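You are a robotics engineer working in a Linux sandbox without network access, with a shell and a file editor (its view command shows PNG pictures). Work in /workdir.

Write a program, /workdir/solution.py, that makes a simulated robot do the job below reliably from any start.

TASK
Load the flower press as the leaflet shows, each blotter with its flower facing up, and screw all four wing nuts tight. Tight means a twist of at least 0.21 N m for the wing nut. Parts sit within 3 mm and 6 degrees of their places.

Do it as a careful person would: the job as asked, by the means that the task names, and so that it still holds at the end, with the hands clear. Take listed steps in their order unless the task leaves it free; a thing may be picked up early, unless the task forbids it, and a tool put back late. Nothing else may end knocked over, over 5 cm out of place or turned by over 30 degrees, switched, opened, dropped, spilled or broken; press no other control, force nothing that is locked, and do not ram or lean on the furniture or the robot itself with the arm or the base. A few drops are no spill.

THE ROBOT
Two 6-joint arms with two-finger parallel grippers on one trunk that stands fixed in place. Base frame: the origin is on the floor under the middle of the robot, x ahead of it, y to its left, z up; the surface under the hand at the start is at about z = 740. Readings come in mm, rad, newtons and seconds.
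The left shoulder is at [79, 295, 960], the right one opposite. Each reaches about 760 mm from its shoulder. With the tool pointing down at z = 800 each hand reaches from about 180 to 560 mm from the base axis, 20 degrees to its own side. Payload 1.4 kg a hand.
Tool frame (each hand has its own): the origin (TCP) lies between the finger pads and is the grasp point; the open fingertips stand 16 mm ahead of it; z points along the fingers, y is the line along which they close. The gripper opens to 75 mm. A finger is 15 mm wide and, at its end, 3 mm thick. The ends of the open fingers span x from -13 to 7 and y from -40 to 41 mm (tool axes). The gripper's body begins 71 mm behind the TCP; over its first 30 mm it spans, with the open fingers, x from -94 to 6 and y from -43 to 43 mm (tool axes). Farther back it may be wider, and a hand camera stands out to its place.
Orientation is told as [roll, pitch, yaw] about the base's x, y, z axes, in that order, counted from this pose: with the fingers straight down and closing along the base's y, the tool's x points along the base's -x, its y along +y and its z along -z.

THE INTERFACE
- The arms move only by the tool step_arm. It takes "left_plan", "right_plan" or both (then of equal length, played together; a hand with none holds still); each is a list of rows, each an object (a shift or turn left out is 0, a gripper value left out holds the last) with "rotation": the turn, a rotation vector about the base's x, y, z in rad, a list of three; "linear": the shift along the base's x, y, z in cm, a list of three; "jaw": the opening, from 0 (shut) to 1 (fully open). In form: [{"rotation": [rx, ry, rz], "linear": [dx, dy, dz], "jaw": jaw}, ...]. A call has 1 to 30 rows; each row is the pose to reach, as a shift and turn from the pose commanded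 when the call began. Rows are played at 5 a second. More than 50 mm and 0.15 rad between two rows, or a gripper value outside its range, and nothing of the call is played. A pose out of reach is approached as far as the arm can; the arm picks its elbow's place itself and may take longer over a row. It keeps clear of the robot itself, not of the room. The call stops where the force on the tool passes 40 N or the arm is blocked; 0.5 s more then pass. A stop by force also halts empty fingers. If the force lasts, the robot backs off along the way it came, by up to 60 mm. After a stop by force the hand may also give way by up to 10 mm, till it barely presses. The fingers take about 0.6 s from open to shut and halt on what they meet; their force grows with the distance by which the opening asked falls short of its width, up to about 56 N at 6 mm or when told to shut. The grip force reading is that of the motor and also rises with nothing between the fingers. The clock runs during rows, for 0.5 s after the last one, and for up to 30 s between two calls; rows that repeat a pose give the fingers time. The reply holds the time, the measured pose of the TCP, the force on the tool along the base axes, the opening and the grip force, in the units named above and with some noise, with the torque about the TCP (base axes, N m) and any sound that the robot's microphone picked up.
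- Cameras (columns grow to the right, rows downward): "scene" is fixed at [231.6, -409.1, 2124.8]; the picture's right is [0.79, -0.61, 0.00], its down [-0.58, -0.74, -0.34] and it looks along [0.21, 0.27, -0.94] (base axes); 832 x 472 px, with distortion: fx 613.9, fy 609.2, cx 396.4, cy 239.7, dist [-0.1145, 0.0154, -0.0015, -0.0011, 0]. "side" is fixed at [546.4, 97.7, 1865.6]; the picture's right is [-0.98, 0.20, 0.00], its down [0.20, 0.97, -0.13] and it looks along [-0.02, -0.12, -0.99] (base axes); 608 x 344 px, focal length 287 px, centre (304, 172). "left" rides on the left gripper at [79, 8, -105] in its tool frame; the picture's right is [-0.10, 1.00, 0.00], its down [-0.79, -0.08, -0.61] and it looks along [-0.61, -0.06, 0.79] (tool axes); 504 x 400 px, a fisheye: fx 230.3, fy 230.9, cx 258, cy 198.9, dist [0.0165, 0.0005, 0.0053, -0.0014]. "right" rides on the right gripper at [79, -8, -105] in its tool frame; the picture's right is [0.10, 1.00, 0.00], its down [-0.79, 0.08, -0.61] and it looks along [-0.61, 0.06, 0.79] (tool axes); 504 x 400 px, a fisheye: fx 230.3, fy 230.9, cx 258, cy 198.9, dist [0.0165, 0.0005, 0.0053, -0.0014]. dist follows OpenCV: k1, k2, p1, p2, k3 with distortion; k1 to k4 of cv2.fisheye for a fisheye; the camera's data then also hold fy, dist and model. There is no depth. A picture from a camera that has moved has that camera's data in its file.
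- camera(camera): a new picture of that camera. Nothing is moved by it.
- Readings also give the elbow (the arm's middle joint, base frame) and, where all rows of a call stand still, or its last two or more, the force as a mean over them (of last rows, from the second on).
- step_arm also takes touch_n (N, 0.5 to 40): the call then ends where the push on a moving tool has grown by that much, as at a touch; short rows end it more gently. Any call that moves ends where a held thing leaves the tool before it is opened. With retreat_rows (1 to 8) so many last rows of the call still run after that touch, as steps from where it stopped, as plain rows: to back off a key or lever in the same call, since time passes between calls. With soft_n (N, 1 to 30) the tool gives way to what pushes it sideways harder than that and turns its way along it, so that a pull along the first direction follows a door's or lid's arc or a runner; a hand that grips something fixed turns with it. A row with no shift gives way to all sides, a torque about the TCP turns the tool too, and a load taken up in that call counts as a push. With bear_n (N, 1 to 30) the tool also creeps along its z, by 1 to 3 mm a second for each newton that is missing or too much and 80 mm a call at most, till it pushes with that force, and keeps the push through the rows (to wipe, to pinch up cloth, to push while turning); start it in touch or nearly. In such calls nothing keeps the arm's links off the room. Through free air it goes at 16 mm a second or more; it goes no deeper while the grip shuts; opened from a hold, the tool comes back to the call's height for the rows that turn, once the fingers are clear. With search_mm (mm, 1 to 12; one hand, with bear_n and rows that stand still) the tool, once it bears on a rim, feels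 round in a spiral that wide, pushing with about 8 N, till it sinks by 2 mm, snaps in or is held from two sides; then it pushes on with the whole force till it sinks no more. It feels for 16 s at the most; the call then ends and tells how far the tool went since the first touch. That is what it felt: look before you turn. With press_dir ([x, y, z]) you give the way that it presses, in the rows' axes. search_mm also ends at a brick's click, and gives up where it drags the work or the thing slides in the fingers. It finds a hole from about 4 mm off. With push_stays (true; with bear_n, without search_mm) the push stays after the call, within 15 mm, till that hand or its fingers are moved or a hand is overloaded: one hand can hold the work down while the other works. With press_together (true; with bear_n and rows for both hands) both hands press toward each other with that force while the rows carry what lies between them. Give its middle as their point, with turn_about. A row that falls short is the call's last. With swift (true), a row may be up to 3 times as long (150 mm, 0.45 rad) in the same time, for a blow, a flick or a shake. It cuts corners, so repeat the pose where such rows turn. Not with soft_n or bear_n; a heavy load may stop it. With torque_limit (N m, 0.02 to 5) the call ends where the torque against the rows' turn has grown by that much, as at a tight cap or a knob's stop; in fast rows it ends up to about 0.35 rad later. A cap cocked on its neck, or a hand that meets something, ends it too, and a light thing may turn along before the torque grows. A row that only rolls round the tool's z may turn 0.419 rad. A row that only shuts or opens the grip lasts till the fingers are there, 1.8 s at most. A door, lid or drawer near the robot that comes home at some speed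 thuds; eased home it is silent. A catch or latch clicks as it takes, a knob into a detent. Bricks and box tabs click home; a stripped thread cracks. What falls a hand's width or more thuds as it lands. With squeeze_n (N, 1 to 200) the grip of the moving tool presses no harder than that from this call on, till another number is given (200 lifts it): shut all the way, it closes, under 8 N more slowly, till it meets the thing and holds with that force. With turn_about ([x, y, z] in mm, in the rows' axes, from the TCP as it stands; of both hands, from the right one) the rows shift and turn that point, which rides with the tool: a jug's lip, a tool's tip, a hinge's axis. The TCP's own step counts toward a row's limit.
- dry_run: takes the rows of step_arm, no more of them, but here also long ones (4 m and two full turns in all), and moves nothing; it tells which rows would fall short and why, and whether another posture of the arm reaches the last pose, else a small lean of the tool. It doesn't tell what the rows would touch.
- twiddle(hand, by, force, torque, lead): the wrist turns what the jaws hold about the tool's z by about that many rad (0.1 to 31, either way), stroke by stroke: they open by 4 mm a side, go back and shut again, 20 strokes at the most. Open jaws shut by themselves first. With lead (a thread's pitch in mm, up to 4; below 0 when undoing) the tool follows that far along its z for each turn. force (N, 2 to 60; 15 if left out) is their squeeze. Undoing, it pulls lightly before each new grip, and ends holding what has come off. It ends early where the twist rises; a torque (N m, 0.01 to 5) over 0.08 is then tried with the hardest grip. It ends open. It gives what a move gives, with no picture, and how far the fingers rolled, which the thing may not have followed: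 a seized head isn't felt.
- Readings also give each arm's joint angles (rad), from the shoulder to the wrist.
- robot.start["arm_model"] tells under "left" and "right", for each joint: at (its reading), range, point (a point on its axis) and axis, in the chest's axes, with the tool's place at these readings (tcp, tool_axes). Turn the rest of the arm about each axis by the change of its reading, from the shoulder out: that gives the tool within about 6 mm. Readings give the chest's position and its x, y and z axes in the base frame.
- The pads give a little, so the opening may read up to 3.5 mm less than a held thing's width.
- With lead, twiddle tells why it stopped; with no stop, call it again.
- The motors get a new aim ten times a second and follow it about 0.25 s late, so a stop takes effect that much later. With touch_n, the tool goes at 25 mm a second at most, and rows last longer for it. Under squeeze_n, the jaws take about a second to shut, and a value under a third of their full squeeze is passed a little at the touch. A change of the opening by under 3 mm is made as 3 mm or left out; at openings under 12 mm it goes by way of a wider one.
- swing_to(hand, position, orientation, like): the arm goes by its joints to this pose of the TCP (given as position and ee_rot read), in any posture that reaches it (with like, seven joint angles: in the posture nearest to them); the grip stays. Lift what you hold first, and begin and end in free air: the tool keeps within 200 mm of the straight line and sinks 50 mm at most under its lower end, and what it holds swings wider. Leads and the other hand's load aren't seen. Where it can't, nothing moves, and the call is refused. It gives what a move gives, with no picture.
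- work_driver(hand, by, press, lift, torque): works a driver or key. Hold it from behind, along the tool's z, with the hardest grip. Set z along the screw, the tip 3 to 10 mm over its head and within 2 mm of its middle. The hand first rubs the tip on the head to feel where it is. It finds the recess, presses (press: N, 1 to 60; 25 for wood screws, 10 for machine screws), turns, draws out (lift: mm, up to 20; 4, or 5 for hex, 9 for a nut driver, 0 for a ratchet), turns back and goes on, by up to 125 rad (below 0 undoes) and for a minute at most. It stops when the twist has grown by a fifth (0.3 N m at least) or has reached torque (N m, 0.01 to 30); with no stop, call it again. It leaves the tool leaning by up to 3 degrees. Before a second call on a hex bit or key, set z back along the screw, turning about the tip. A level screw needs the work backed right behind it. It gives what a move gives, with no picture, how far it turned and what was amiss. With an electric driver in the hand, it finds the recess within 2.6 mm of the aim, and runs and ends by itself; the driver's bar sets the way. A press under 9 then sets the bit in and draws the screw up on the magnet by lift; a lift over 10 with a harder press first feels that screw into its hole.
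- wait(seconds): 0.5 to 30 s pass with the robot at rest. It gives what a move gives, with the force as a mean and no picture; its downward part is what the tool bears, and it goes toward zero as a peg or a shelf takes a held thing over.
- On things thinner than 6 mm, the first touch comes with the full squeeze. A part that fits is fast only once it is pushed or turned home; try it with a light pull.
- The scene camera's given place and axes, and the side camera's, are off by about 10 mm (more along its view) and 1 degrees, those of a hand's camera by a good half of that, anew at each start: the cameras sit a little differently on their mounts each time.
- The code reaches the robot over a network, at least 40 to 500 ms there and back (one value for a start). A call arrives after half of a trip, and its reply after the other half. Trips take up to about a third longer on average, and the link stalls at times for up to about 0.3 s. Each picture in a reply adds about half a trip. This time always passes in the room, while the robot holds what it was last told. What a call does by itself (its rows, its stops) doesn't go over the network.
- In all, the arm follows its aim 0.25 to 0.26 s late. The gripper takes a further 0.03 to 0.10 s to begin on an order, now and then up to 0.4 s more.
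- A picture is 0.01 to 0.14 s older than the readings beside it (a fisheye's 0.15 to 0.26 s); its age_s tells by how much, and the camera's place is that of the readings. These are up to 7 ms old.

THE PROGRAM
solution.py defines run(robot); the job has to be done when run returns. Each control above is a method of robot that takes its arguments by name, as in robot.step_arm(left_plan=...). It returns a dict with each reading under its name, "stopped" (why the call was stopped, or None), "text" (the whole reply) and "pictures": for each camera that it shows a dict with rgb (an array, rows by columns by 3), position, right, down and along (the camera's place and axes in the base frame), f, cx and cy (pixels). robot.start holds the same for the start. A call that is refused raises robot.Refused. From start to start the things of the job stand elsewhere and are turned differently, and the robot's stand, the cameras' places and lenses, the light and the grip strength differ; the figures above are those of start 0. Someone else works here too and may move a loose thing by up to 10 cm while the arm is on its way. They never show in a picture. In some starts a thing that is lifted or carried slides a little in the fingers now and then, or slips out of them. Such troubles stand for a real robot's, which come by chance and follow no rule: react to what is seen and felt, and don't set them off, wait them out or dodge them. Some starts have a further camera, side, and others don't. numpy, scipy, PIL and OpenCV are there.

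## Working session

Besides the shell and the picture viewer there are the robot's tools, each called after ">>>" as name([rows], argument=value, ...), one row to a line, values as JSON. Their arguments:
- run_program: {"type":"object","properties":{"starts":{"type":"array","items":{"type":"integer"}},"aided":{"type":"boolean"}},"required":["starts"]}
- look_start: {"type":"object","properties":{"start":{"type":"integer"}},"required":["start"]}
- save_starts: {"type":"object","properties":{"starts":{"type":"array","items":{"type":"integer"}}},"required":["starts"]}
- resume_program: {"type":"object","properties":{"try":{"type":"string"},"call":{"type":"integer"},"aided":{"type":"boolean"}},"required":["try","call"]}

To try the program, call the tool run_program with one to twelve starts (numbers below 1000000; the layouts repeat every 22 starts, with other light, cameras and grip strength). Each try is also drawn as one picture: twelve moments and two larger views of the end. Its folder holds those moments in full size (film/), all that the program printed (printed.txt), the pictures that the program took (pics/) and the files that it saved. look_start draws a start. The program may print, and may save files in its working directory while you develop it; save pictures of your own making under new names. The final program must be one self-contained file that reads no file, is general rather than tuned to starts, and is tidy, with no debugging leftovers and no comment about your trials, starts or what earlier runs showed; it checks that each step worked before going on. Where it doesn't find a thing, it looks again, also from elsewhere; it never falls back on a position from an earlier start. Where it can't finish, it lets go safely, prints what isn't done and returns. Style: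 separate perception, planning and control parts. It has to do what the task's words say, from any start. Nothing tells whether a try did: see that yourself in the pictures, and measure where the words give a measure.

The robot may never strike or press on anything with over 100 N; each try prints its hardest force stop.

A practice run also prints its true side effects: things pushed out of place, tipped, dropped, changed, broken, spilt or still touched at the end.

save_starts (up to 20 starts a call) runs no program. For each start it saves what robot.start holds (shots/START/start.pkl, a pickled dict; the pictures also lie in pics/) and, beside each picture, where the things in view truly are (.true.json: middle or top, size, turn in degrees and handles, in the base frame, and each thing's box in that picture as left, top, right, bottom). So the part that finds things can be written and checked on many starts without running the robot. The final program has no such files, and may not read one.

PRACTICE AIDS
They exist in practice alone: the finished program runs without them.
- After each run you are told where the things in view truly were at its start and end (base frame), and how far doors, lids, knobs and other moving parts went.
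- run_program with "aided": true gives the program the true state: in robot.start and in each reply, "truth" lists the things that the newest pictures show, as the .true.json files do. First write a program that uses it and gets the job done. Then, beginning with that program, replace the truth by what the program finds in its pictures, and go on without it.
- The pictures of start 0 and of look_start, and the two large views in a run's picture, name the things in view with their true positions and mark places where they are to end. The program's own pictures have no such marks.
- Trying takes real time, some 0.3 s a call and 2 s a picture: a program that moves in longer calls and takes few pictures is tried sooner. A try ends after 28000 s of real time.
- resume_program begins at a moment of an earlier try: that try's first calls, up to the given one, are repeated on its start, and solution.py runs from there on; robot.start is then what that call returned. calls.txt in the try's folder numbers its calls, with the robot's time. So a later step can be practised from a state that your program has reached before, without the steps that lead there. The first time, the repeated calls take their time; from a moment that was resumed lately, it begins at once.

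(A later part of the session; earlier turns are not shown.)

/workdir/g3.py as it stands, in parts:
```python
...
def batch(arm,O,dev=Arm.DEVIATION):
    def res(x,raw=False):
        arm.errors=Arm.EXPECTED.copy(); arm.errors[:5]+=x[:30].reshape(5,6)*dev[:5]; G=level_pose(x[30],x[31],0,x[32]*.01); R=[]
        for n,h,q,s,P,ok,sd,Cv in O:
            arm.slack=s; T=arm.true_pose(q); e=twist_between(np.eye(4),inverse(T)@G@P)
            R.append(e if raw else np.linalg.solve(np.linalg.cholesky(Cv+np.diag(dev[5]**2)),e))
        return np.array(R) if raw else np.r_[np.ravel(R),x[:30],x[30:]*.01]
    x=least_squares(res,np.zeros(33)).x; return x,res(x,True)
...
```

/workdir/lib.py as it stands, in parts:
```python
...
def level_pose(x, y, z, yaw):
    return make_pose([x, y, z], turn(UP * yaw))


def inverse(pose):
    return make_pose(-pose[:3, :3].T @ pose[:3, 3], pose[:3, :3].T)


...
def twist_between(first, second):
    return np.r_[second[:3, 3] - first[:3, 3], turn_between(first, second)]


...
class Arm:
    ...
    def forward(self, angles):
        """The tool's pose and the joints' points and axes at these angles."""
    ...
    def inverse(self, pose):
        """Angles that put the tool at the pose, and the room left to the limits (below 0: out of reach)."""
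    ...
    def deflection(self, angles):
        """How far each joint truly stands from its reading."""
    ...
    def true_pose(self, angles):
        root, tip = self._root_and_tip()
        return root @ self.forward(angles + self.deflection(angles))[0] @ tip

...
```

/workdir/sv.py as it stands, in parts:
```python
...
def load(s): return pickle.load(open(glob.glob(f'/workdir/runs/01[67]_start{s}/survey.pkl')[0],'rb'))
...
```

```bash
cd /workdir && cat src/p6*.py
```

```text
# ======================================================================================
# Control: looking round, moving parts and turning nuts
# ======================================================================================

class Scout:
    """Takes the hands' cameras to where things can be seen."""

    SEARCH_POINTS = grid([520.0, 610.0, 420.0, 300.0], np.arange(-480, 481, 120.0), TABLE_Z).reshape(-1, 3)

    def __init__(self, finder, crew):
        self.finder, self.scene, self.crew = finder, finder.scene, crew

    def look_at(self, point, distance, seek=INVENTORY, swing=0.0, arm=None):
        """Looks at the point with this arm, or else the nearer; the hand, or None if there is no such viewpoint."""
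        for arm in [arm] if arm else sorted(self.scene.arms.values(), key=lambda other: abs(other.points[0, 1] - point[1])):
            pose = viewpoint(arm, np.asarray(point, float), distance, swing)
            if pose is not None:
                hand = self.crew.call(arm)
                hand.travel(pose, opening=FULL_OPENING)
                hand.look(seek)
                return hand
        return None

    def calibrate(self, hand):
        """Calibrates a hand's camera, before other backgrounds too if the fingers stand out badly."""
        fits, nominal = [], hand.arm.mount
        for x, y, pitch in ((460, 250, 0.25), (420, 350, 0.45), (270, 330, 0.0)):
            hand.arm.mount = nominal
            hand.travel(tool_pose([x, y * hand.side, 900], 0, pitch))
            fits.append((hand.calibrate_camera(), hand.arm.mount))
            if fits[-1][0] > 0.52:
                break
        hand.arm.mount = max(fits, key=lambda fit: fit[0])[1]

    def survey(self):
        """Each hand finds its tray; both find the base, which ties their estimates together; then come the parts."""
        scene, finder = self.scene, self.finder
        for hand in self.crew.hands:
            if hand.arm not in finder.found_by.values():
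                self.calibrate(self.crew.call(hand.arm))
            for x, y in ((470, 320), (470, 220), (420, 400), (540, 320), (400, 250)):
                if not any(finder.found_by[tray] is hand.arm for tray in scene.known("tray")):
                    self.look_at([x, y * hand.side, TABLE_Z], 230, ("tray",) + PLATES, arm=hand.arm)
        if scene.missing("tray"):
            raise Setback("a tray isn't to be seen")
        lane = np.mean([apply(tray.pose, [0, -TRAY_Y, 0]) for tray in scene.known("tray")], axis=0)
        arms = sorted(scene.arms.values(), key=lambda arm: -abs(arm.points[0, 1] - lane[1]))
        for (back, distance), arm in itertools.product(((30, 190), (60, 150), (110, 200), (0, 220), (180, 200)), arms):
            if not finder.linked and not (scene.base.found and finder.found_by[scene.base] is arm):
                hand = self.look_at((scene.base.position if scene.base.found else lane) - [back, 0, 0], distance, ["base"], arm=arm)
                if hand and scene.base.found and finder.found_by[scene.base] is not arm:
                    finder.link(hand.view, arm)
        if not finder.linked:
            raise Setback("the base isn't to be seen by both hands")
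        for tray in scene.known("tray"):
            for x in (-70, 40):
                self.look_at(apply(tray.pose, [x, SMALL_PARTS_Y, 0]), 130)

    def find(self, kind, count=1):
        """Looks round, first where such things were last seen, until so many loose ones are known."""
        if len(self.scene.loose(kind)) >= count:
            return
        hints = [body.position * [1, 1, 0] + UP * TABLE_Z for body in self.scene.missing(kind) if body in self.finder.found_by]
        hints += [apply(tray.pose, [x, SMALL_PARTS_Y, 0]) for tray in self.scene.known("tray") for x in (70, -40) if kind in BRASS]
        nearest = hints[0] if hints else np.array([500.0, 0.0, TABLE_Z])
        points = hints + sorted(self.SEARCH_POINTS, key=lambda point: np.linalg.norm(point - nearest))
        for swing, point in itertools.product((0.0, 0.7, -0.7), points):
            self.look_at(point, 135 if kind in BRASS else 190, swing=swing)
            if len(self.scene.loose(kind)) >= count:
                return
        raise Setback(f"no {kind} is to be seen")

    def inspect(self, body):
        """Settles from several close views what a stray brass thing is and how it lies."""
        spot, sightings = apply(body.pose, body.points.mean(0)), []
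        self.scene.lose(body)
        for swing in (0.9, -0.9, 0.0):
            hand = self.look_at(spot, 85, (), swing) or self.look_at(spot, 110, (), swing / 2)
            if hand:
                sightings.append((hand.view, self.finder.brass_evidence(hand.view, hand.arm)))
                arm = hand.arm
        if not (sightings and self.finder.adopt(sightings, arm, spot, body)):
            raise Setback(f"the {body.kind} isn't where it was seen")


class Handler:
    """Picks parts up, threads them onto the studs or puts them down, and slides the base."""

    def __init__(self, finder, crew):
        self.finder, self.scene, self.crew = finder, finder.scene, crew

    def _see(self, hand, *bodies, seek=()):
        """Looks, once more if need be, and insists that the bodies are where they are thought to be."""
        for _ in range(2):
            hand.look(seek)
            doubtful = [body for body in bodies if not self.finder.borne_out(body)]
            if not doubtful:
                return
        if doubtful[0].carrier is None:
            self.scene.lose(doubtful[0])
        raise Setback(f"the {doubtful[0].kind} isn't where it should be")

    def pick(self, grasp):
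        hand, body, planned = self.crew.call(grasp.arm), grasp.body, grasp.body.pose

        def check(seek=()):
            self._see(hand, body, seek=seek)
            change = twist_between(planned, body.pose)
            if np.linalg.norm(change[:3]) > 7 or np.linalg.norm(change[3:]) > 0.45:
                raise Setback(f"the {body.kind} lies otherwise than planned for")

        hand.travel(raised(grasp.pose, 60), opening=grasp.opening)
        check(INVENTORY)
        hand.descend(raised(grasp.follow(), 20), 12.0)
        check()
        grasp.follow()
        if grasp.go_deep(self.scene.relief(body), 1) <= 0.1:
            raise Setback(f"there is no room to take the {body.kind}")
        hand.settle(raised(grasp.pose, 14), 1.6)
        hand.settle(grasp.pose, 1.0)
        hand.look()
        if np.abs(grasp.follow()[:3, 3] - hand.pose[:3, 3]).max() > 1.5 and hand.settle(grasp.pose, 1.0) > 3.5:
            raise Setback(f"the fingers don't get round the {body.kind}")
        hand.set_opening(0, SQUEEZE.get(body.kind, 10.0))
        self._take(hand, grasp)
        hand.shift(30, 8.0)
        self._check_grip(hand, grasp)

    def _take(self, hand, grasp):
        """Enters the body as held, centred between the pads and squared to them."""
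        body, pose, line = grasp.body, grasp.body.pose, grasp.line
        pose = swung(pose, line[:3, 3], np.cross(line[:3, 1], hand.pose[:3, 1]) * (body.kind != "washer"))
        pose = shifted(pose, hand.pose[:3, 1] * ((hand.pose[:3, 3] - line[:3, 3]) @ hand.pose[:3, 1]))
        loose = 4.0 if lies_over(body) else 1.0
        self.scene.reset(body, pose, np.array([1.0, 0.5, 0.6, 0.02, 0.03, 0.03]) * loose, hand.arm)

    def _check_grip(self, hand, grasp):
        least = 4.0 if lies_over(grasp.body) else grasp.width * (0.65 if grasp.body.kind == "felt" else 0.8)
        if hand.arm.opening < least:
            raise Setback(f"the fingers didn't get hold of the {grasp.body.kind}")
        if lies_over(grasp.body):
            hand.look()
        else:
            self._see(hand, grasp.body)

    def thread(self, hand, seat):
        """Brings the held part over its studs, finds them, slides it down and lets it go."""
        scene, body, base = self.scene, hand.held, self.scene.base
        holes = holes_of(body.kind)
        entry = raised(seat, STUD_TOP + underside(body.kind) - seat[2, 3])

        def goal(height):
            return base.pose @ raised(entry, height) @ inverse(body.local)

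        def gaps():
            """Looks; how far the holes are beside their studs' tips, and how high over them."""
            self._see(hand, body, base)
            offsets = apply(inverse(base.pose) @ body.pose, holes) - apply(entry, holes)
            return np.linalg.norm(offsets[:, :2], axis=1).max(), offsets[:, 2].max()

        scene.loosen(base, spread(1.0, 0, 0, 0.01))
        hand.travel(goal(32), speed=28.0)
        scene.loosen(body, spread(0.4, 0.4, 0.01, 0.01))
        gaps()
        hand.descend(goal(11), 7.0)
        gaps()
        misses = 0
        for attempt in range(18):
            aim = base.pose[:3, :3] @ (0.45 * np.sqrt(max(misses - 1, 0)) * np.array([np.cos(2.4 * misses), np.sin(2.4 * misses), 0]))
            hand.descend(shifted(goal(3), aim), 3.0)
            if gaps()[0] > 1.0 + np.linalg.norm(aim) + 0.1 * attempt:
                continue
            hand.descend(shifted(goal(-9), aim), 3.0, may_touch=True)
            height = gaps()[1]
            if height > -3.5:
                if body.kind in BRASS and height > -2.5:
                    scene.impose_height(body, holes[0], base.position[2] + STUD_TOP - 0.3, 0.4)
                hand.stir(4.0)
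                height = gaps()[1]
            if height < -3.5:
                return self._let_slide(hand, body, seat, goal, gaps)
            misses += 1
        raise Setback(f"the {body.kind} doesn't find its studs")

    def _let_slide(self, hand, body, seat, goal, gaps):
        """Lowers a threaded part till the fingertips are just over what lies below, or a nut meets the thread."""
        scene = self.scene
        tips = apply(inverse(body.local), hand_points(round(hand.arm.opening), round(hand.arm.opening))[0])
        below = max(-tips[:, 2].min() - underside(body.kind), 0.0)
        height = -11.0 if body.kind == "nut" else seat[2, 3] - underside(body.kind) - STUD_TOP + below + 1.5
        if height < -9:
            hand.glide([nudged(hand.reading_for(goal(height)), hand.lag)], 5.0)
            if body.kind != "nut" and gaps()[1] > height + 4:
                hand.stir(3.0)
        if body.kind == "nut":
            local = inverse(scene.base.pose) @ body.pose
            seat = level_pose(*seat[:2, 3], local[2, 3], yaw_of(local))
        hand.set_opening(min(hand.arm.opening / body.squash + 12, FULL_OPENING))
        body.squash = 1.0
        scene.reset(body, scene.base.pose @ seat, spread(0.4, 1.0, 0.005, 0.1 if body.kind == "nut" else 0.005), scene.base)
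        hand.shift(TRAVEL_Z - 20 - hand.pose[2, 3])
        try:
            self._see(hand, body)
        except Setback:
            scene.lose(body)
            raise

    def put_down(self, hand, near, reserved):
        body = hand.held
        goal = plan_putting_down(self.scene, hand.arm, body, near, reserved)
        if goal is None:
            raise Setback(f"there is no free place for the {body.kind}")
        hand.travel(raised(goal, 45), speed=28.0)
        hand.look()
        hand.descend(raised(goal, 12), 8.0)
        hand.descend(goal, may_touch=True)
        hand.set_opening(min(hand.arm.opening / body.squash + 14, FULL_OPENING))
        rest = level_pose(*body.position[:2], TABLE_Z + underside(body.kind), heading_of(body.pose))
        self.scene.lose(body)
        self.scene.sight(body, hand.arm, rest, spread(3, 0.2, 0.002, 0.1))
        hand.shift(50)

    def slide_base(self, poses):
        """Slides the base along the poses, with the fingers spread inside it."""
        scene, base = self.scene, self.scene.base
        plan = plan_base_grip(scene, poses)
        if plan is None:
            raise Setback("no hand reaches the base")
        arm, local, (entering, holding) = plan
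        hand = self.crew.call(arm)
        hand.travel(raised(base.pose @ local, 65), opening=entering)
        self._see(hand, base, seek=INVENTORY)
        hand.descend(raised(base.pose @ local, 32), 10.0)
        self._see(hand, base)
        if np.linalg.norm(base.position - poses[0][:3, 3]) > 15:
            raise Setback("the base stands otherwise than planned for")
        if hand.settle(base.pose @ local, 2.0, 7.0) > 5:
            raise Setback("the fingers don't get into the base")
        hand.set_opening(holding)
        scene.reset(base, base.pose, spread(1.5, 1, 0.01, 0.02), arm)
        try:
            for stretch in [poses[first:first + 6] for first in range(1, len(poses), 6)]:
                hand.move(*(pose @ local for pose in stretch), speed=12.0)
                scene.loosen(base, spread(1.5, 1, 0.01, 0.03))
                scene.unsettle(arm, 3.0)
                hand.look()
            rest = np.clip(poses[-1][:3, 3] - base.position, -20, 20) * [1, 1, 0]
            hand.glide([shifted(hand.commanded, rest)], 6.0)
            hand.glide([hand.reading], 6.0)
        finally:
            hand.set_opening(entering)
            pose = level_pose(*base.position[:2], TABLE_Z, yaw_of(base.pose))
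            scene.sight(base, arm, pose, spread(3, 0, 0, 0.03))
            hand.shift(70)
        self._see(hand, base, seek=INVENTORY)


class Screwer:
    """Runs wing nuts down by their wing tips, and tightens them with the pads across the hub."""

    SEATING_TORQUE, TIGHT_TORQUE, LEAST_TORQUE = 0.12, 0.33, 0.26
    PRESS, STEP = 32.0, 0.07

    def __init__(self, finder, crew):
        self.finder, self.scene, self.crew = finder, finder.scene, crew

    def _axis(self, nut):
        """The top of the nut's hub, taken to be on its stud."""
        x, y, z = nut.local[:3, 3]
        return apply(self.scene.base.pose, [np.sign(x) * HOLE_X, np.sign(y) * STUD_Y, z])

    def _grip_pose(self, nut, yaw):
        """The upright tool with its fingertips beside the upper part of the hub."""
        return tool_pose(self._axis(nut) - 3 * UP, yaw) @ make_pose([1.5, 0, -FINGER_TIP])

    def _see(self, hand, nut, turned=0.0):
        """Looks at the nut after the hand may have turned it by so much."""
        scene = self.scene
        scene.reset(nut, make_pose(self._axis(nut), turn(UP * (yaw_of(nut.pose) + turned))),
                    spread(0.15, 0.5, 0.003, 0.1), scene.base)
        scene.loosen(scene.base, spread(0.7, 0, 0, 0.015))
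        for _ in range(2):
            hand.look()
            if self.finder.borne_out(scene.base) and (self.finder.borne_out(nut) or self.finder.find_wings(hand.view, hand.arm, nut)):
                return
        raise Setback("the nut isn't to be seen on its stud")

    def _approach(self, nut, offset, opening):
        """Brings the better hand round the nut, closing at this angle to its wings; the hand and its range of yaws."""
        arm, (low, high) = turning_arm(self.scene, np.sign(nut.local[1::-1, 3]))
        if high - low < 2.0:
            raise Setback("no hand can turn the nut where the base stands")
        hand = self.crew.call(arm)

        def goal(height):
            return raised(self._grip_pose(nut, self._first_yaw(nut, offset, high)), height)

        hand.travel(goal(40), opening=opening)
        self._see(hand, nut)
        hand.travel(goal(30))
        hand.descend(goal(18), 6.0)
        self._see(hand, nut)
        hand.settle(self._grip_pose(nut, heading_of(hand.pose) + wrap(heading_of(goal(0)) - heading_of(hand.pose), np.pi)), 1.2)
        return hand, low, high

    @staticmethod
    def _first_yaw(nut, offset, high):
        """The highest yaw in range at which the pads close at this angle to the wings."""
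        return high - (high - yaw_of(nut.pose) - offset) % np.pi

    def _sweep(self, hand, nut, angle, sink=0.0, **options):
        """Turns the hand about the stud, aiming off in height as on a descent."""
        start = heading_of(hand.pose)
        yaws = start + angle * np.linspace(0, 1, int(abs(angle) / 0.33) + 2)[1:]
        commands = [raised(hand.reading_for(self._grip_pose(nut, yaw)), hand.lag[2] - sink) for yaw in yaws]
        return hand.play(commands + commands[-1:], swift=True, **options)

    def run_down(self, nut, seat):
        """Turns the nut by half turns until it bears on its washer."""
        hand, low, high = self._approach(nut, 0.0, 46.0)
        for stroke in range(26):
            hand.set_opening(0, SQUEEZE["nut"])
            start, gripped = heading_of(hand.pose), hand.arm.opening > 24
            angle = -min(np.pi, start - low) if gripped else 0.0
            free = self._sweep(hand, nut, angle, 4.0 if stroke < 3 else 0.0, torque_limit=self.SEATING_TORQUE)
            turned = heading_of(hand.pose) - start
            hand.set_opening(46.0)
            nut.restore(nut.local, np.r_[UP * turned / (2 * np.pi), np.zeros(3)])
            self._see(hand, nut, turned)
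            if not free and nut.local[2, 3] < seat[2, 3] + 2.0:
                return hand.shift(30)
            self._sweep(hand, nut, self._first_yaw(nut, 0.0, high) - heading_of(hand.pose))
            hand.lag[2] += np.clip(0.7 * (self._grip_pose(nut, 0)[2, 3] - hand.pose[2, 3]), -2, 2)
        raise Setback("the nut doesn't come down on its washer")

    def _turn_in_place(self, hand, nut, angle):
        """Swings the command slowly about the stud, whatever it presses with."""
        pivot = hand.commanded[:3, 3] + self._axis(nut) - hand.pose[:3, 3]
        axis = hand.reading[:3, :3] @ hand.pose[:3, :3].T @ UP
        hand.glide([swung(hand.commanded, pivot, axis * angle)], 5.0, self.STEP / 2, hold=2)

    def tighten(self, nut):
        """Turns the nut until it resists with the tight torque. Pressing on it keeps the base from turning along."""
        for _ in range(8):
            hand, low, _ = self._approach(nut, np.pi / 2 + 2 * self.STEP, 34.0)
            self._turn_in_place(hand, nut, -2 * self.STEP)
            friction, base_yaw = hand.twist_torque, yaw_of(self.scene.base.pose)
            hand.set_opening(0)
            if not 8 < hand.arm.opening < 16:
                raise Setback("the pads don't lie on the nut's hub")
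            hand.shift(-self.PRESS, 8.0)
            start, torque, slipped = heading_of(hand.pose), 0.0, False
            while torque < self.TIGHT_TORQUE and not slipped and heading_of(hand.pose) > low + self.STEP:
                self._turn_in_place(hand, nut, -self.STEP)
                torque = hand.twist_torque - friction
                if torque > 0.22:
                    self.scene.loosen(self.scene.base, spread(1.5, 0, 0, 0.03))
                    self.scene.loosen(nut, spread(0, 0.1, 0, 0.07))
                    hand.look()
                    slipped = abs(wrap(yaw_of(self.scene.base.pose) - base_yaw)) > 0.08
            self._turn_in_place(hand, nut, self.STEP)
            hand.shift(self.PRESS, 8.0)
            hand.set_opening(34.0)
            hand.shift(30)
            self._see(hand, nut)
            if torque >= (self.LEAST_TORQUE if slipped else self.TIGHT_TORQUE):
                return
        raise Setback("the nut doesn't come tight")
```

```bash
cd /workdir && cat src/p7*.py harness.py off.py ss.py ed.py x1.py
```

```text
# ======================================================================================
# The job
# ======================================================================================

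class Job:
    """Goes through the leaflet's steps, and after a setback makes the hands free and tries the step again."""

    TRIES = 8

    def __init__(self, robot):
        self.scene = Scene(robot.start)
        self.finder = Finder(self.scene)
        self.crew = Crew(robot, self.finder)
        self.scout, self.handler, self.screwer = (skill(self.finder, self.crew) for skill in (Scout, Handler, Screwer))
        self.troubles = (Setback, robot.Refused)
        self.base_way, self.placed = [], {}
        steps = leaflet_steps()
        nuts = [index for index, (kind, _) in enumerate(steps) if kind == "nut"]
        self.steps = steps
        self.to_do = [("find the kit", self.scout.survey)]
        for index, (kind, seat) in enumerate(steps):
            self.to_do.append((f"put the {self._name(index)} on", functools.partial(self._load, index)))
            if kind == "nut":
                self.to_do.append((f"run the {self._name(index)} down", functools.partial(self._run_down, index)))
        for verb, index in itertools.product(("tighten", "retighten"), nuts):
            self.to_do.append((f"{verb} the {self._name(index)}", functools.partial(self._tighten, index)))
        self.to_do.append(("slide the press back", self._return_base))

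    def _name(self, index):
        kind, seat = self.steps[index]
        end = "" if kind in PLATES else "far " if seat[0, 3] > 0 else "near "
        return f"{end}{'left' if seat[1, 3] > 0 else 'right'} {kind}"

    def carry_out(self):
        while self.to_do:
            title, action = self.to_do[0]
            for _ in range(self.TRIES):
                try:
                    action()
                    break
                except self.troubles as trouble:
                    print(f"While trying to {title}: {trouble}.")
                    self.free_hands()
            else:
                return
            self.to_do.pop(0)

    def free_hands(self):
        """Sets down what a hand still holds, and lifts both clear with open fingers."""
        for hand in self.crew.hands:
            for remedy in (self._set_down, self._withdraw):
                try:
                    remedy(hand)
                except self.troubles as trouble:
                    print(f"While freeing the {hand.name} hand: {trouble}.")

    def _set_down(self, hand):
        if hand.held and hand.arm.opening > 3:
            hand.shift(max(TRAVEL_Z - hand.pose[2, 3], 0))
            self.handler.put_down(hand, hand.pose[:2, 3], self.base_way)

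    def _withdraw(self, hand):
        if hand.held:
            self.scene.lose(hand.held)
        if hand.pose[2, 3] < TRAVEL_Z - 15:
            hand.glide([hand.reading], 10.0)
            hand.set_opening(min(hand.arm.opening + 10, FULL_OPENING))
            hand.shift(TRAVEL_Z - hand.pose[2, 3])

    def _bring_base(self):
        """Makes sure that the base is known and stands where the hands can work on it."""
        scene = self.scene
        self.scout.find("tray", 2)
        self.scout.find("base")
        for _ in range(8):
            poses = base_route(scene)
            if abs(scene.base.position[0] - WORK_X) < 20 and abs(yaw_of(scene.base.pose)) < 0.3 and abs(poses[-1][1, 3] - poses[0][1, 3]) < 45:
                return
            self.base_way = self.base_way or poses
            obstacles = in_the_way(scene, poses)
            if obstacles:
                self._set_aside(obstacles[0], poses)
            else:
                self.handler.slide_base(poses)
        raise Setback("the base doesn't come within reach")

    def _set_aside(self, body, reserved=()):
        """Moves the body to bare table in front, as upright as can be; first its neighbour, if that hems it in."""
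        scene = self.scene
        if body.kind in BRASS and not self.finder.is_settled(body):
            self.scout.inspect(body)
        grasps = [] if lying_on(scene, body) else grasps_of(scene, body)
        if not grasps:
            others = lying_on(scene, body) or [other for other in scene.loose(*PLATES, *BRASS) if other is not body]
            gaps = [Relief([other]).gap(apply(body.pose, body.points)).min() for other in others]
            grasps = grasps_of(scene, others[int(np.argmin(gaps))]) if others and min(gaps) < 25 else []
        if not grasps:
            scene.lose(body)
            raise Setback(f"there is no way to take the {body.kind}")
        self.handler.pick(grasps[0])
        hand, body = self.crew.call(grasps[0].arm), grasps[0].body
        near = (300.0, 0.0) if body.kind in PLATES else (350.0, 0.5 * (body.position[1] + scene.base.position[1]))
        self.handler.put_down(hand, np.array(near), [*self.base_way, *reserved])
        if body.kind in BRASS:
            self.scout.inspect(body)
        else:
            hand.look(INVENTORY)

    def _load(self, index):
        scene, (kind, seat) = self.scene, self.steps[index]
        for _ in range(8):
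            self._bring_base()
            self.scout.find(kind)
            place = (scene.base.pose @ seat)[:3, 3]
            bodies = sorted(scene.loose(kind), key=lambda body: np.linalg.norm(body.position - place) + 150 * lies_over(body))
            if np.linalg.norm((bodies[0].position - place) * [1, 1, 0.4]) < 4 and lean_of(bodies[0].pose) < 0.1:
                scene.reset(bodies[0], make_pose(place, bodies[0].pose[:3, :3]), spread(0.5, 2, 0.005, 0.01), scene.base)
                self.placed[index] = bodies[0]
                return
            if kind in BRASS and not self.finder.is_settled(bodies[0]):
                self.scout.inspect(bodies[0])
                continue
            plan = next(filter(None, (plan_loading(scene, body, seat) for body in bodies[:4 if kind in PLATES else 1])), None)
            if plan is None:
                self._set_aside(bodies[0])
                continue
            grasp, turned_seat = plan
            self.handler.pick(grasp)
            self.handler.thread(self.crew.call(grasp.arm), turned_seat)
            self.placed[index] = grasp.body
            return
        raise Setback(f"the {kind} doesn't come to lie so that it can be put on")

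    def _run_down(self, index):
        self._bring_base()
        self.screwer.run_down(self.placed[index], self.steps[index][1])

    def _tighten(self, index):
        self._bring_base()
        self.screwer.tighten(self.placed[index])

    def _return_base(self):
        """Slides the press back the way it came, as far as that is free, and stops short of the leaflet."""
        self.scout.find("base")
        others = self.scene.relief(*self.scene.riding_on(self.scene.base))
        poses = list(itertools.takewhile(lambda pose: others.gap(base_outline(pose)).min() > 2, self.base_way[:1:-1]))
        if poses:
            nearest = int(np.argmin([np.linalg.norm(pose[:3, 3] - self.scene.base.position) for pose in poses]))
            self.handler.slide_base([self.scene.base.pose] + poses[nearest:])

    def finish(self):
        self.free_hands()
        for hand in self.crew.hands:
            try:
                self.crew.park(hand)
            except self.troubles as trouble:
                print(f"While parking the {hand.name} hand: {trouble}.")
        if self.to_do:
            print("Not done: " + "; ".join(title for title, _ in self.to_do) + ".")
        else:
            print("The press is loaded and all four wing nuts are tight.")


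def run(robot):
    job = Job(robot)
    try:
        job.carry_out()
    finally:
        job.finish()
"""dev harness: trace, snapshots, checkpoints. solution.py = stub that calls harness.run"""
import sys, os, pickle, time, traceback, json
sys.path.insert(0,'/workdir')
import lib
from dev import *
TR=None; R=None; JOB=None; CFG={}
def log(*a):
    TR.write('#%d '%R.n+' '.join(str(x) for x in a)+'\n'); TR.flush()
def where():
    return '>'.join(f.name for f in traceback.extract_stack() if f.filename.endswith('lib.py') and f.name not in('run','carry_out','look','play','glide','<lambda>','_see'))
def ints(v): return '['+','.join('%.0f'%x for x in v)+']'
def f1(v): return '['+','.join('%.1f'%x for x in np.ravel(v))+']'
class Rec:
    def __init__(self,robot):
        self.r=robot; self.start=robot.start; self.Refused=robot.Refused; self.n=0; self.last=robot.start; self.lastpic={}; self.clock=0
    def __reduce__(self): return (int,())
    def __getattr__(self,k):
        f=getattr(self.r,k)
        def g(**kw):
            try: rep=f(**kw)
            except self.Refused as e:
                self.n+=1; log('REFUSED',e,where()); raise
            self.n+=1; self.clock=rep.get('clock',self.clock)
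            if k=='camera': self.lastpic=rep; return rep
            self.last=rep
            extra=[l for l in rep['text'].split('\n') if not l.startswith(('left','right','chest','clock','head'))]
            h='left' if 'left_plan' in kw else 'right'
            log('   mv',h[0],len(kw.get(h+'_plan',[])),f1(rep[h+'_position']),'w%.1f'%rep[h+'_width'],'F',ints(rep[h+'_force']),'T%.2f'%rep[h+'_torque'][2],where(),*(['!!',rep.get('stopped'),extra] if extra or rep.get('stopped') else []))
            return rep
        return g
ABS=[]
_abs=Scene.absorb
def absorb(self,view,arm,bodies,*a):
    r=_abs(self,view,arm,bodies,*a); c='a' if len(bodies)>len(self.riding_on(self.base)) or not bodies else bodies[0].kind[0]; ABS.append((c.upper() if r>=(a[0] if a else .4) else c)+('%d'%(r*100) if c=='a' else '')); return r
Scene.absorb=absorb
def light(sc):
    ix={m:i for i,m in enumerate(sc.members)}
    return sc.covariance[np.triu_indices(len(sc.covariance))],[{k:(ix.get(v) if k=='carrier' else v) for k,v in vars(m).items() if k not in('boxes','edges','parts','points') or isinstance(m,Arm)} for m in sc.members]
_look=Hand.look
def look(self,seek=()):
    sc=self.scene; before=set(sc.known()); t=time.process_time()
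    pickle.dump(light(sc),open('c/l%04d.pkl'%(R.n+1),'wb')); ref=min(sc.known() or [self],key=lambda b:np.linalg.norm(b.pose[:3,3]-self.pose[:3,3])+1e3*(b is self.held)); p0=inverse(ref.pose)@self.pose; del ABS[:]
    _look(self,seek)
    inn=twist_between(p0,inverse(ref.pose)@self.pose)
    now=set(sc.known()); truth=R.lastpic.get('truth')
    s='look %s %s'%(self.name[0],where())+''.join(' +'+b.kind+ints(b.position) for b in now-before)+''.join(' -'+b.kind+ints(b.position) for b in before-now)
    s+=' | '+' '.join('%s%.2f'%(b.kind[:3],b.support) for b in sc.known() if b.seen>10 and (b.support<0.5 or b is sc.base or b is self.held))
    b=self.held
    if b is not None: s+=' | held '+f1(b.local[:3,3])
    if b is not None and b is not sc.base and sc.base.found and np.linalg.norm(b.position-sc.base.position)<130:
        loc=inverse(sc.base.pose)@b.pose; s+=' rel '+f1(loc[:3,3])+' lean%.0f'%np.degrees(lean_of(loc))
        if truth:
            tb=versus(sc.base,truth); tt=versus(b,truth)
            if tb and tt:
                B=level_pose(*(np.array(tb[0]['centre'])-[0,0,34]),np.radians(tb[0]['yaw'])); B=B@level_pose(0,0,0,np.pi/2*round(wrap(yaw_of(sc.base.pose)-yaw_of(B))/(np.pi/2)))
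                s+=' true '+f1(apply(inverse(B),tt[0]['centre']))+' tilt%.0f'%tt[0]['tilt']
    log(s,'inn%.1f/%.1f'%(np.linalg.norm(inn[:3]),57.3*np.linalg.norm(inn[3:])),''.join(ABS),'%.1fs'%(time.process_time()-t))
    self.view.blockers=sc.blockers(); im=draw(self.view,sc.known(),1.5); cv2.putText(im,'%d %s'%(R.n,where()[-50:]),(6,20),0,0.55,(255,255,255),2)
    cv2.imwrite('s/%04d.jpg'%R.n,im,[cv2.IMWRITE_JPEG_QUALITY,85])
    if truth: open('truth.jsonl','a').write(json.dumps([R.n,[(t['name'],t['centre'],t['yaw'],t['tilt']) for t in truth]])+'\n')
Hand.look=look
_desc=Hand.descend
def desc(self,goal,*a,**k):
    l0=self.lag.copy(); z0=self.pose[2,3]; _desc(self,goal,*a,**k); log('   desc',self.name[0],'from %.0f'%(z0-goal[2,3]),'miss',f1(twist_between(goal,self.pose)*[1,1,1,57.3,57.3,57.3]),'used',f1(l0[:3]),'lag',f1(twist_between(self.reading,self.commanded)[:3]))
Hand.descend=desc
_si=Setback.__init__
def sinit(self,*a): _si(self,*a); log('SETBACK',*a,where())
Setback.__init__=sinit
_pick=Handler.pick
def pick(self,g):
    log('PICK',g.body.kind,ints(g.body.position),'lean%.0f'%np.degrees(lean_of(g.body.pose)),'L' if g.arm is self.scene.arms['left'] else 'R','pitch%.2f along%d depth%.1f slack%d width%.1f padx%.1f head%.2f'%(g.pitch,g.along,g.depth,g.slack,g.width,g.pad_x,heading_of(g.pose)))
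    return _pick(self,g)
Handler.pick=pick
_cal=Hand.calibrate_camera
def cal(self):
    n=self.arm.mount; s=_cal(self); log('CAL',self.name,'%.2f'%s,f1(twist_between(n,self.arm.mount)*[1,1,1,57.3,57.3,57.3])); return s
Hand.calibrate_camera=cal
class Stop(BaseException): pass
class Steps(list):
    def pop(self,i):
        r=list.pop(self,i); checkpoint(); return r
def checkpoint():
    j=JOB
    if not j.to_do: return
    views=[h.view for h in j.crew.hands]; tr=j.troubles; j.troubles=None
    for h in j.crew.hands: h.view=None
    pickle.dump((R.n,j),open('c/%04d.pkl'%R.n,'wb')); j.troubles=tr
    for h,v in zip(j.crew.hands,views): h.view=v
    log('STEP',j.to_do[0][0],'t=%d'%R.clock)
    if CFG.get('stop') and CFG['stop'] in j.to_do[0][0]: raise Stop()
def run(robot,**cfg):
    global TR,R,JOB
    CFG.update(cfg); os.makedirs('s',exist_ok=True); os.makedirs('c',exist_ok=True)
    TR=open('trace.txt','w'); R=Rec(robot); t0=time.time()
    if cfg.get('resume'):
        R.n,JOB=pickle.load(open('/workdir/runs/'+cfg['resume']+'.pkl','rb')); JOB.troubles=(Setback,robot.Refused)
        for h in JOB.crew.hands: h.robot=R; h.take_in(robot.start)
    else:
        JOB=Job(R); JOB.to_do=Steps(JOB.to_do)
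    if cfg.get('tries'): JOB.TRIES=cfg['tries']
    try:
        if cfg.get('script'): cfg['script'](JOB,R,log)
        else: JOB.carry_out()
        JOB.finish()
    except Stop: print('stopped on purpose')
    except Exception: print(traceback.format_exc()[-1200:]); log('CRASH',traceback.format_exc())
    print('calls',R.n,'clock %d real %d'%(R.clock,time.time()-t0))
"""offline: rebuild scene/finder as they stood before a look"""
import glob,json,os,sys,time
from dev import *
def rundir(r): return glob.glob('/workdir/runs/'+r+'*')[0]
def looks(r): return sorted(int(os.path.basename(f)[1:5]) for f in glob.glob(rundir(r)+'/c/l*.pkl'))
def cams(r): return [int(l.split()[0]) for l in open(rundir(r)+'/calls.txt') if 'camera' in l]
def picture(r,n):
    d=rundir(r); fs=sorted((f for f in glob.glob(d+'/pics/*.png') if not os.path.basename(f).startswith('000')),key=lambda f:int(os.path.basename(f).split('_')[0]))
    f=fs[cams(r).index(n)]; p=json.load(open(f[:-4]+'.json')); p['rgb']=cv2.imread(f)[...,::-1]; return p,os.path.basename(f).split('_')[1][:-4]
START=pickle.load(open('/workdir/shots/8/start.pkl','rb'))
def before(r,n):
    sc=Scene(START); tri,ms=pickle.load(open(rundir(r)+'/c/l%04d.pkl'%n,'rb'))[:2]
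    C=np.zeros(sc.covariance.shape); C[np.triu_indices(len(C))]=tri; sc.covariance=C+np.triu(C,1).T
    for m,d in zip(sc.members,ms):
        for k,v in d.items(): setattr(m,k,(None if v is None else sc.members[v]) if k=='carrier' else v)
    fd=Finder(sc); fd.linked=True; p,h=picture(r,n); arm=sc.arms[h]
    return sc,fd,arm,sc.view_from(arm,p)
def truth(r,n):
    for l in open(rundir(r)+'/truth.jsonl'):
        k,T=json.loads(l)
        if k==n: return [dict(name=a,centre=np.array(b),yaw=c,tilt=d) for a,b,c,d in T]
def sup(sc): return ' '.join('%s%.2f'%(b.kind[:2],b.support) for b in sc.known() if b.seen>10)
# contact sheet of snapshots: ss.py run n1 n2 ... | a-b
import sys,glob,cv2,numpy as np,os
run=glob.glob('/workdir/runs/'+sys.argv[1]+'*')[0]; have=sorted(int(os.path.basename(f)[:4]) for f in glob.glob(run+'/s/*.jpg')); ns=[]
for a in sys.argv[2:]:
    if '-' in a: lo,hi=map(int,a.split('-')); ns+=[n for n in have if lo<=n<=hi]
    else: ns.append(int(a))
ims=[cv2.imread(run+'/s/%04d.jpg'%n) for n in ns]; k=2 if len(ims)<=4 else 3 if len(ims)<=9 else 4
while len(ims)%k: ims.append(ims[0]*0)
im=np.vstack([np.hstack(ims[i:i+k]) for i in range(0,len(ims),k)]); s=min(1,1600/im.shape[1])
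cv2.imwrite('/workdir/v/a.png',cv2.resize(im,None,fx=s,fy=s,interpolation=cv2.INTER_AREA)); print(ns)
def sub(f,a,b):
    f=[g for g in __import__('glob').glob('/workdir/src/*.py') if g.split('/')[-1].split('_')[0]==f][0] if len(f)<4 else f
    s=open(f).read(); assert s.count(a)==1,(f,a[:70],s.count(a)); open(f,'w').write(s.replace(a,b))
from dev import *
def script(job,R,log):
    import lib
    sc=job.scene; job.scout.survey(); job._bring_base()
    def tr(b):
        r=versus(b,R.lastpic['truth']); return r and (r[0]['centre'],r[0]['tilt'])
    for kind,variants in (('felt',((0,6),(4,10),(-1,6),(-1,10))),('washer',((1,10),(4,10),(4,25),(-0.3,10),(10,25))),('pink',((4,10),(-0.7,10)))):
        b=min(sc.loose(kind),key=lambda b:abs(b.position[1])); g=grasps_of(sc,b)[0]; job.handler.pick(g); h=job.crew.call(g.arm)
        for press,sq in variants:
            if h.held: job.handler.put_down(h,np.array([330.,200.*h.side]),[])
            h.look(INVENTORY)
            if not b.found: print(kind,'lost'); break
            g=Grasp(h.arm,b,-heading_of(b.pose) if kind=='washer' else 0. if abs(heading_of(b.pose))<1.5 else np.pi,0.,0.,0.,13.,underside(kind))
            h.travel(raised(g.pose,30),opening=g.opening); h.look(); h.descend(raised(g.follow(),15),8.); h.look(); h.settle(raised(g.follow(),6),1.0)
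            h.descend(raised(g.pose,-3),may_touch=True); tip=h.pose[2,3]-16; zr=h.reading[2,3]; h.look()
            if press>0: h.shift(3-(740-tip)*0-2*press,3.)
            elif press==0: h.shift(5,3.)
            else:
                h.settle(shifted(g.pose,UP*(tip-740-press)),0.4)
            F=R.last[h.name+'_force'][2]; dz=h.reading[2,3]-zr
            h.set_opening(0,sq); w0=h.arm.opening; h.play([h.commanded]*5); w1=h.arm.opening; job.handler._take(h,g); h.look(); t1=tr(b)
            try: h.shift(30,3.); ok=''
            except Setback as e: ok='LEFT'
            h.look(); print(kind,'press',press,'sq',sq,'tip%.1f dz%.1f F%.0f'%(tip,dz,F),'w %.1f %.1f %.1f'%(w0,w1,h.arm.opening),ok,t1,tr(b),R.n)
            if h.arm.opening<g.width*0.6:
                p=b.pose; h.set_opening(g.opening); sc.lose(b); h.shift(25)
        if h.held: job.handler.put_down(h,np.array([330.,200.*h.side]),[])
    job.to_do.clear()
```

```bash
cd /workdir && cat g3.py dev.py; ls g*.py; ls runs | tail -8
```

```text
from off import *
from scipy.optimize import least_squares
def campose(p): return squared_up(make_pose(p['position'],np.array([p['right'],p['down'],p['along']]).T))
IMS=[]
def free_poses(r,ns,ref):
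    """camera poses against the map as it stood before look ref"""
    sc,fd,_,_=before(r,ref); sc.base.found=False; min(sc.known('felt'),key=lambda b:b.position[1]).found=False; [setattr(b,'found',False) for b in sc.known('washer')]; out=[]
    for rep in range(2):
      out=[]
      if rep==1: sc.covariance[:]=0
      for n in ns:
        s2,_,a2,v=before(r,n); p,h=picture(r,n); arm=sc.arms[h]; arm.slack=a2.slack; arm.angles=a2.angles; arm.opening=a2.opening
        loc=slice(arm.block.stop-6,arm.block.stop); sc.covariance[arm.block]=sc.covariance[:,arm.block]=0; sc.covariance[loc,loc]=np.diag(np.repeat([6,.02],3)**2)
        arm.errors=arm.errors*np.array([1,1,1,1,1,0])[:,None]; arm.pose=arm.true_pose(arm.angles)
        for b in sc.known():
            if rep==0: sc.loosen(b,spread(.3,0,0,.002))
        v=sc.view_from(arm,p); ok=sc.absorb(v,arm,sc.known())>0.5; sd=np.sqrt(np.diag(sc.covariance)[loc])
        if rep==1 and h=='left': IMS.append(draw(v,sc.known(),1.05))
        out.append((n,h,a2.angles,a2.slack,arm.pose,ok,sd,sc.covariance[loc,loc].copy()))
    return sc,out
def batch(arm,O,dev=Arm.DEVIATION):
    def res(x,raw=False):
        arm.errors=Arm.EXPECTED.copy(); arm.errors[:5]+=x[:30].reshape(5,6)*dev[:5]; G=level_pose(x[30],x[31],0,x[32]*.01); R=[]
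        for n,h,q,s,P,ok,sd,Cv in O:
            arm.slack=s; T=arm.true_pose(q); e=twist_between(np.eye(4),inverse(T)@G@P)
            R.append(e if raw else np.linalg.solve(np.linalg.cholesky(Cv+np.diag(dev[5]**2)),e))
        return np.array(R) if raw else np.r_[np.ravel(R),x[:30],x[30:]*.01]
    x=least_squares(res,np.zeros(33)).x; return x,res(x,True)
if __name__=='__main__':
    r=sys.argv[1]; ns=[n for n in looks(r) if n<75 or 162<n<185]; sc,out=free_poses(r,ns,int(sys.argv[2])); pickle.dump((sc,out),open('fp.pkl','wb'))
    for o in out:
        if o[1]=='left' and o[6][0]<1.2:
            Rd=sc.arms['left'].forward(o[2])[0]; e=twist_between(Rd,o[4]); B=turn(UP*o[2][0]); print(o[0],Rd[:3,3].round(),(B@e[:3]).round(1),(B@e[3:]*1e3).round(),o[2],o[3].round().astype(int))
import lib
from lib import *
import common as C, pickle
np.set_printoptions(precision=2,suppress=True,linewidth=200)
def draw(view,bodies,s=2.0):
    im=cv2.resize(np.clip(view.rgb,0,255).astype(np.uint8)[...,::-1],None,fx=s,fy=s,interpolation=cv2.INTER_CUBIC)
    p=lay_probes(view,bodies)
    if p is not None:
        ws=p.search(5).match(np.zeros(len(p.points)),1.5)[1]
        for u,w in zip(p.pixels,ws/p.weight):
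            cv2.circle(im,tuple((((u+.5)*s-.5)*8).round().astype(int).tolist()),7,(0,255,0) if w>0.4 else (0,200,255) if w>0.12 else (0,0,255),-1,cv2.LINE_AA,3)
    return im
def sheet(ims,n,name='v/a.png'):
    ims=list(ims)
    while len(ims)%n: ims.append(ims[0]*0)
    cv2.imwrite('/workdir/'+name,np.vstack([np.hstack(ims[i:i+n]) for i in range(0,len(ims),n)]))
def kind_of(t):
    n=t['name']
    for k in ('felt','board','yellow','pink','purple','blue','washer','nut','base'):
        if k in n: return k
def centre_of(b): return apply(b.pose,[0,0,34]) if b.kind=='base' else b.position
def versus(b,truth):
    T=[t for t in truth if kind_of(t)==b.kind]
    if not T: return None
    t=min(T,key=lambda t:np.linalg.norm(t['centre']-centre_of(b))); return t,centre_of(b)-t['centre']
g1.py
g2.py
g3.py
g4.py
019_start6
020_start6
021_start7
021_start8
022_start6
022_start8
023_start6
023_start8
```

```bash
cd /workdir && cat g4.py; cat > g5.py <<'E'
from off import *
from scipy.optimize import least_squares
sc,out=pickle.load(open('fp.pkl','rb'))
for hand in ('left','right'):
  arm=sc.arms[hand]; O=[o for o in out if o[1]==hand and o[5] and o[6][0]<1.5]; dev=Arm.DEVIATION
  if len(O)<5: continue
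  qm=np.mean([o[2] for o in O],0); base_defl=Arm.deflection; P0=arm.points.copy()
  for name,sg,sq,ss,sb in (('none',0,0,0,1),('gain',.01,0,0,1),('gain3',.03,0,0,1),('curv',.01,.01,0,1),('sin2',0,0,.005,1),('backlash x10',0,0,0,10),('all',.02,.01,.005,10)):
    def res(x,raw=False):
        d=dev[:5].copy(); d[2]*=sb
        arm.errors=Arm.EXPECTED.copy(); arm.errors[:5]+=x[:30].reshape(5,6)*d; G=level_pose(x[30],x[31],0,x[32]*.01); R=[]
        y=x[33:].reshape(4,6)
        arm.deflection=lambda q: base_defl(arm,q)+sg*y[0]*(q-qm)+sq*y[1]*(q-qm)**2+ss*(y[2]*np.sin(3*q)+y[3]*np.cos(3*q))
        for n,h,q,s,P,ok,sd,Cv in O:
            arm.slack=s; T=arm.true_pose(q); e=twist_between(np.eye(4),inverse(T)@G@P)
            R.append(e if raw else np.linalg.solve(np.linalg.cholesky(Cv+np.diag(dev[5]**2)),e))
        return np.array(R) if raw else np.r_[np.ravel(R),x[:30],x[30:33]*.01,x[33:]]
    r=least_squares(res,np.zeros(57)); e=res(r.x,True)
    print(hand,len(O),name,'cost %.0f'%r.cost,'rms',e.std(0)*[1,1,1,1e3,1e3,1e3],'max',np.abs(e[:,:3]).max().round(1),'bl',arm.errors[2]*1e3, 'gain',(sg*r.x[33:39]*100).round(1))
E
OMP_NUM_THREADS=1 python g5.py
```

```text
from off import *
def pl(self,view,marks,yaws,least):
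    for le in np.arange(1.5,0.3,-0.05):
        P=list(_p(self,view,marks,yaws,le))
        if len(P)>len(out): out.extend((round(le,2),p[:2,3].round().tolist(),self._in_bounds(p[:3,3])) for p in P[len(out):])
        if len(out)>2: break
    return _p(self,view,marks,yaws,least)
_p=Finder._placements; Finder._placements=pl
for r,ns in (('022_start6',(24,27,33,44)),('022_start8',(24,27,58))):
  for n in ns:
    sc,fd,arm,v=before(r,n); sc.base.found=False; out=[]
    sc.absorb(v,arm,[b for b in sc.known() if b.position[1]*arm.points[0,1]>0])
    fd._discover(v,arm,'base'); print(n,out,sc.base.found,sc.base.support)
left 18 none cost 356 rms [2.62 1.76 1.05 2.93 5.64 2.05] max 5.7 bl [-2.56 -0.4  -0.21 -0.53 -1.01 -0.58] gain [0. 0. 0. 0. 0. 0.]
left 18 gain cost 321 rms [2.49 1.6  0.95 2.14 5.62 2.23] max 5.0 bl [-1.59 -0.39 -0.23 -0.45 -1.13 -0.78] gain [-1.   1.3 -0.7 -0.9  0.5 -0.4]
left 18 gain3 cost 319 rms [2.49 1.59 0.96 2.13 5.59 2.23] max 4.9 bl [-1.56 -0.39 -0.24 -0.45 -1.17 -0.76] gain [-1.   1.4 -0.7 -1.   1.  -0.5]
left 18 curv cost 217 rms [1.57 1.75 1.05 2.28 4.48 2.54] max 5.2 bl [-1.77 -0.62  0.17 -0.19 -1.09 -0.75] gain [-1.1 -0.9 -1.3 -0.6  0.9 -0.6]
left 18 sin2 cost 223 rms [1.69 1.78 1.02 2.59 4.47 2.38] max 5.2 bl [-1.88 -0.65  0.33 -0.19 -1.12 -0.71] gain [ 0. -0.  0.  0. -0. -0.]
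left 18 backlash x10 cost 337 rms [2.56 1.76 1.08 2.86 5.65 2.01] max 5.7 bl [-2.95 -0.66 -1.46 -2.69 -2.06 -1.01] gain [0. 0. 0. 0. 0. 0.]
left 18 all cost 187 rms [1.45 1.56 0.98 2.13 4.62 2.55] max 4.1 bl [-2.09 -0.97  0.17 -0.78 -2.38 -1.41] gain [-4.7 -0.7 -1.6 -1.7  1.3 -0.7]
```

```bash
cd /workdir && cat > g6.py <<'E'
from g3 import *
sc,out=pickle.load(open('fp.pkl','rb'))
arm=sc.arms['left']; O=[o for o in out if o[1]=='left' and o[5] and o[6][0]<1.5]
x,e=batch(arm,O)
for o,r in zip(O,e):
    E=arm.errors.copy(); arm.errors=np.zeros((6,6)); arm.errors[1]=1; tau=arm.deflection(o[2]); arm.errors=E
    T=arm.true_pose(o[2]); _,pts,ax=arm.forward(o[2]); J=np.array([np.r_[np.cross(a,T[:3,3]-p),a] for a,p in zip(ax,pts)]).T
    tw=np.r_[T[:3,:3]@r[:3],T[:3,:3]@r[3:]]
    print(o[0],T[:3,3].round(),'q',o[2],'sl',o[3].round().astype(int),'tau',tau[1:5],'dq',(np.linalg.solve(J,tw)*1e3).round(),'e',(r*[1,1,1,1e3,1e3,1e3]).round(1))
E
OMP_NUM_THREADS=1 python g6.py
```

```text
11 [441. 315. 972.] q [-0.04  0.64  1.02  1.42  1.58 -0.01] sl [-1  1 -1  1 -1 -1] tau [ 9.59  4.9   0.26 -0.  ] dq [  5.  10. -10. -11.   3.   1.] e [ -4.9  -1.1   2.   -3.9 -10.7   4.3]
24 [476.   5. 921.] q [0.62 0.95 0.64 1.17 1.67 0.25] sl [ 1  1 -1 -1  1  1] tau [11.77  5.33  0.74 -0.06] dq [  3. -14.  29. -14.   1.   1.] e [ 1.9 -0.9  0.1 -0.3  0.5  1.8]
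30 [457. 118. 871.] q [0.42 0.9  0.96 1.2  1.59 0.17] sl [ 1  1 -1  1 -1  1] tau [11.14  4.97  0.29 -0.01] dq [ -3.  15. -26.   8.  -0.  -4.] e [-3.6  0.8  0.4  0.6 -3.3  1.3]
32 [533. 123. 865.] q [0.36 0.96 0.85 1.01 1.63 0.16] sl [-1  1 -1 -1  1 -1] tau [11.81  5.36  0.67 -0.03] dq [ 1. -6. 14. -7.  4.  0.] e [ 1.2  0.2  0.3 -3.3  0.1  0.3]
40 [451.  -3. 868.] q [0.63 1.11 0.55 1.29 1.66 0.65] sl [ 1  1 -1  1  1  1] tau [12.17  5.1   0.46 -0.06] dq [  2. -12.  24.  -8.  -7.   4.] e [ 2.8 -0.7 -0.   3.4  7.5 -1.5]
42 [452.  -6. 834.] q [0.64 1.11 0.69 1.16 1.66 0.65] sl [ 1  1  1 -1  1  1] tau [12.21  5.14  0.45 -0.06] dq [-1.  5. -7.  4. -7. -1.] e [ 0.1 -0.4  0.4  4.3  4.8  0.3]
49 [401.  -5. 807.] q [0.72 0.82 1.35 0.75 1.72 0.73] sl [ 1 -1  1 -1  1  1] tau [10.69  4.94  0.53 -0.09] dq [-12.  -4.   7. -12.  -1. -13.] e [-4.2  4.1  1.1  2.2 -6.1  0.3]
51 [320.  -9. 807.] q [0.85 0.62 1.69 0.61 1.73 0.85] sl [ 1 -1  1 -1  1  1] tau [ 9.2   4.62  0.51 -0.1 ] dq [-18.  -7.  11.  -6.  -8. -18.] e [-3.8  5.7  0.3  3.2  2.5  0.7]
60 [519. 240. 824.] q [0.12 1.11 0.74 1.22 1.6  0.14] sl [-1  1 -1  1 -1 -1] tau [12.05  4.96  0.27 -0.02] dq [  1. -11.  22.  -8.   2.   3.] e [ 2.2  0.1  0.4 -2.2  3.3 -2.5]
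62 [530. 239. 786.] q [0.12 1.19 0.73 1.13 1.6  0.14] sl [-1  1 -1 -1 -1 -1] tau [12.3   4.97  0.3  -0.02] dq [  1. -15.  30. -12.   2.   4.] e [ 2.5 -0.3 -0.2 -2.3  2.2 -2.6]
68 [526. 240. 765.] q [0.12 1.2  0.79 1.07 1.6  0.14] sl [0 0 1 1 1 1] tau [12.27  4.9   0.29 -0.02] dq [ 2. -9. 17. -5.  4.  4.] e [ 2.  -0.2 -0.4 -4.   2.4 -2.9]
74 [527. 239. 790.] q [0.12 1.2  0.7  1.17 1.6  0.13] sl [ 1 -1 -1  1  0 -1] tau [12.3   4.95  0.27 -0.02] dq [  4. -14.  29. -11.   3.   4.] e [ 2.6 -1.1  0.1 -3.5  2.9 -1. ]
164 [331. 193. 806.] q [0.33 0.42 2.05 0.59 1.6  0.35] sl [ 0 -1 -1  1  0  1] tau [ 7.2   3.98  0.28 -0.02] dq [ -7.  -1.  11. -21.  -2.  -9.] e [ -1.7   1.9   2.2   4.8 -10.2   2.2]
170 [546. 116. 829.] q [0.37 0.96 1.   0.81 1.7  0.36] sl [ 1  1 -1  1  1  1] tau [11.86  5.39  0.75 -0.08] dq [ 1. -1.  2. -2. -1. -1.] e [ 0.1 -0.6 -0.1  1.6 -0.6  2.2]
172 [544. 116. 786.] q [0.37 1.   1.1  0.67 1.7  0.36] sl [ 1  1  1 -1  1  1] tau [11.87  5.25  0.75 -0.08] dq [-1.  1. -6.  1. -2. -2.] e [-1.5 -0.2 -0.4  2.8 -2.3  1.1]
175 [543. 118. 764.] q [0.37 1.03 1.12 0.62 1.7  0.36] sl [ 0  1  1 -1  1  1] tau [11.92  5.15  0.73 -0.08] dq [-0.  1. -7.  3. -1. -3.] e [-1.7 -0.3 -0.9  1.9 -2.7  2.3]
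178 [540. 119. 787.] q [0.37 1.   1.1  0.69 1.7  0.37] sl [ 1 -1 -1  1  1  1] tau [11.85  5.23  0.72 -0.08] dq [-0.  2. -5.  1. -2. -3.] e [-1.2 -0.5 -0.3  2.5 -2.   2.9]
180 [331. 283. 805.] q [0.07 0.12 2.47 0.17 1.62 0.08] sl [-1 -1  1 -1 -1 -1] tau [ 5.02  4.1   0.76 -0.03] dq [  3.  -3.  31. -42.   4.  -1.] e [  3.4  -0.    3.4  -2.  -14.5   3.2]
```

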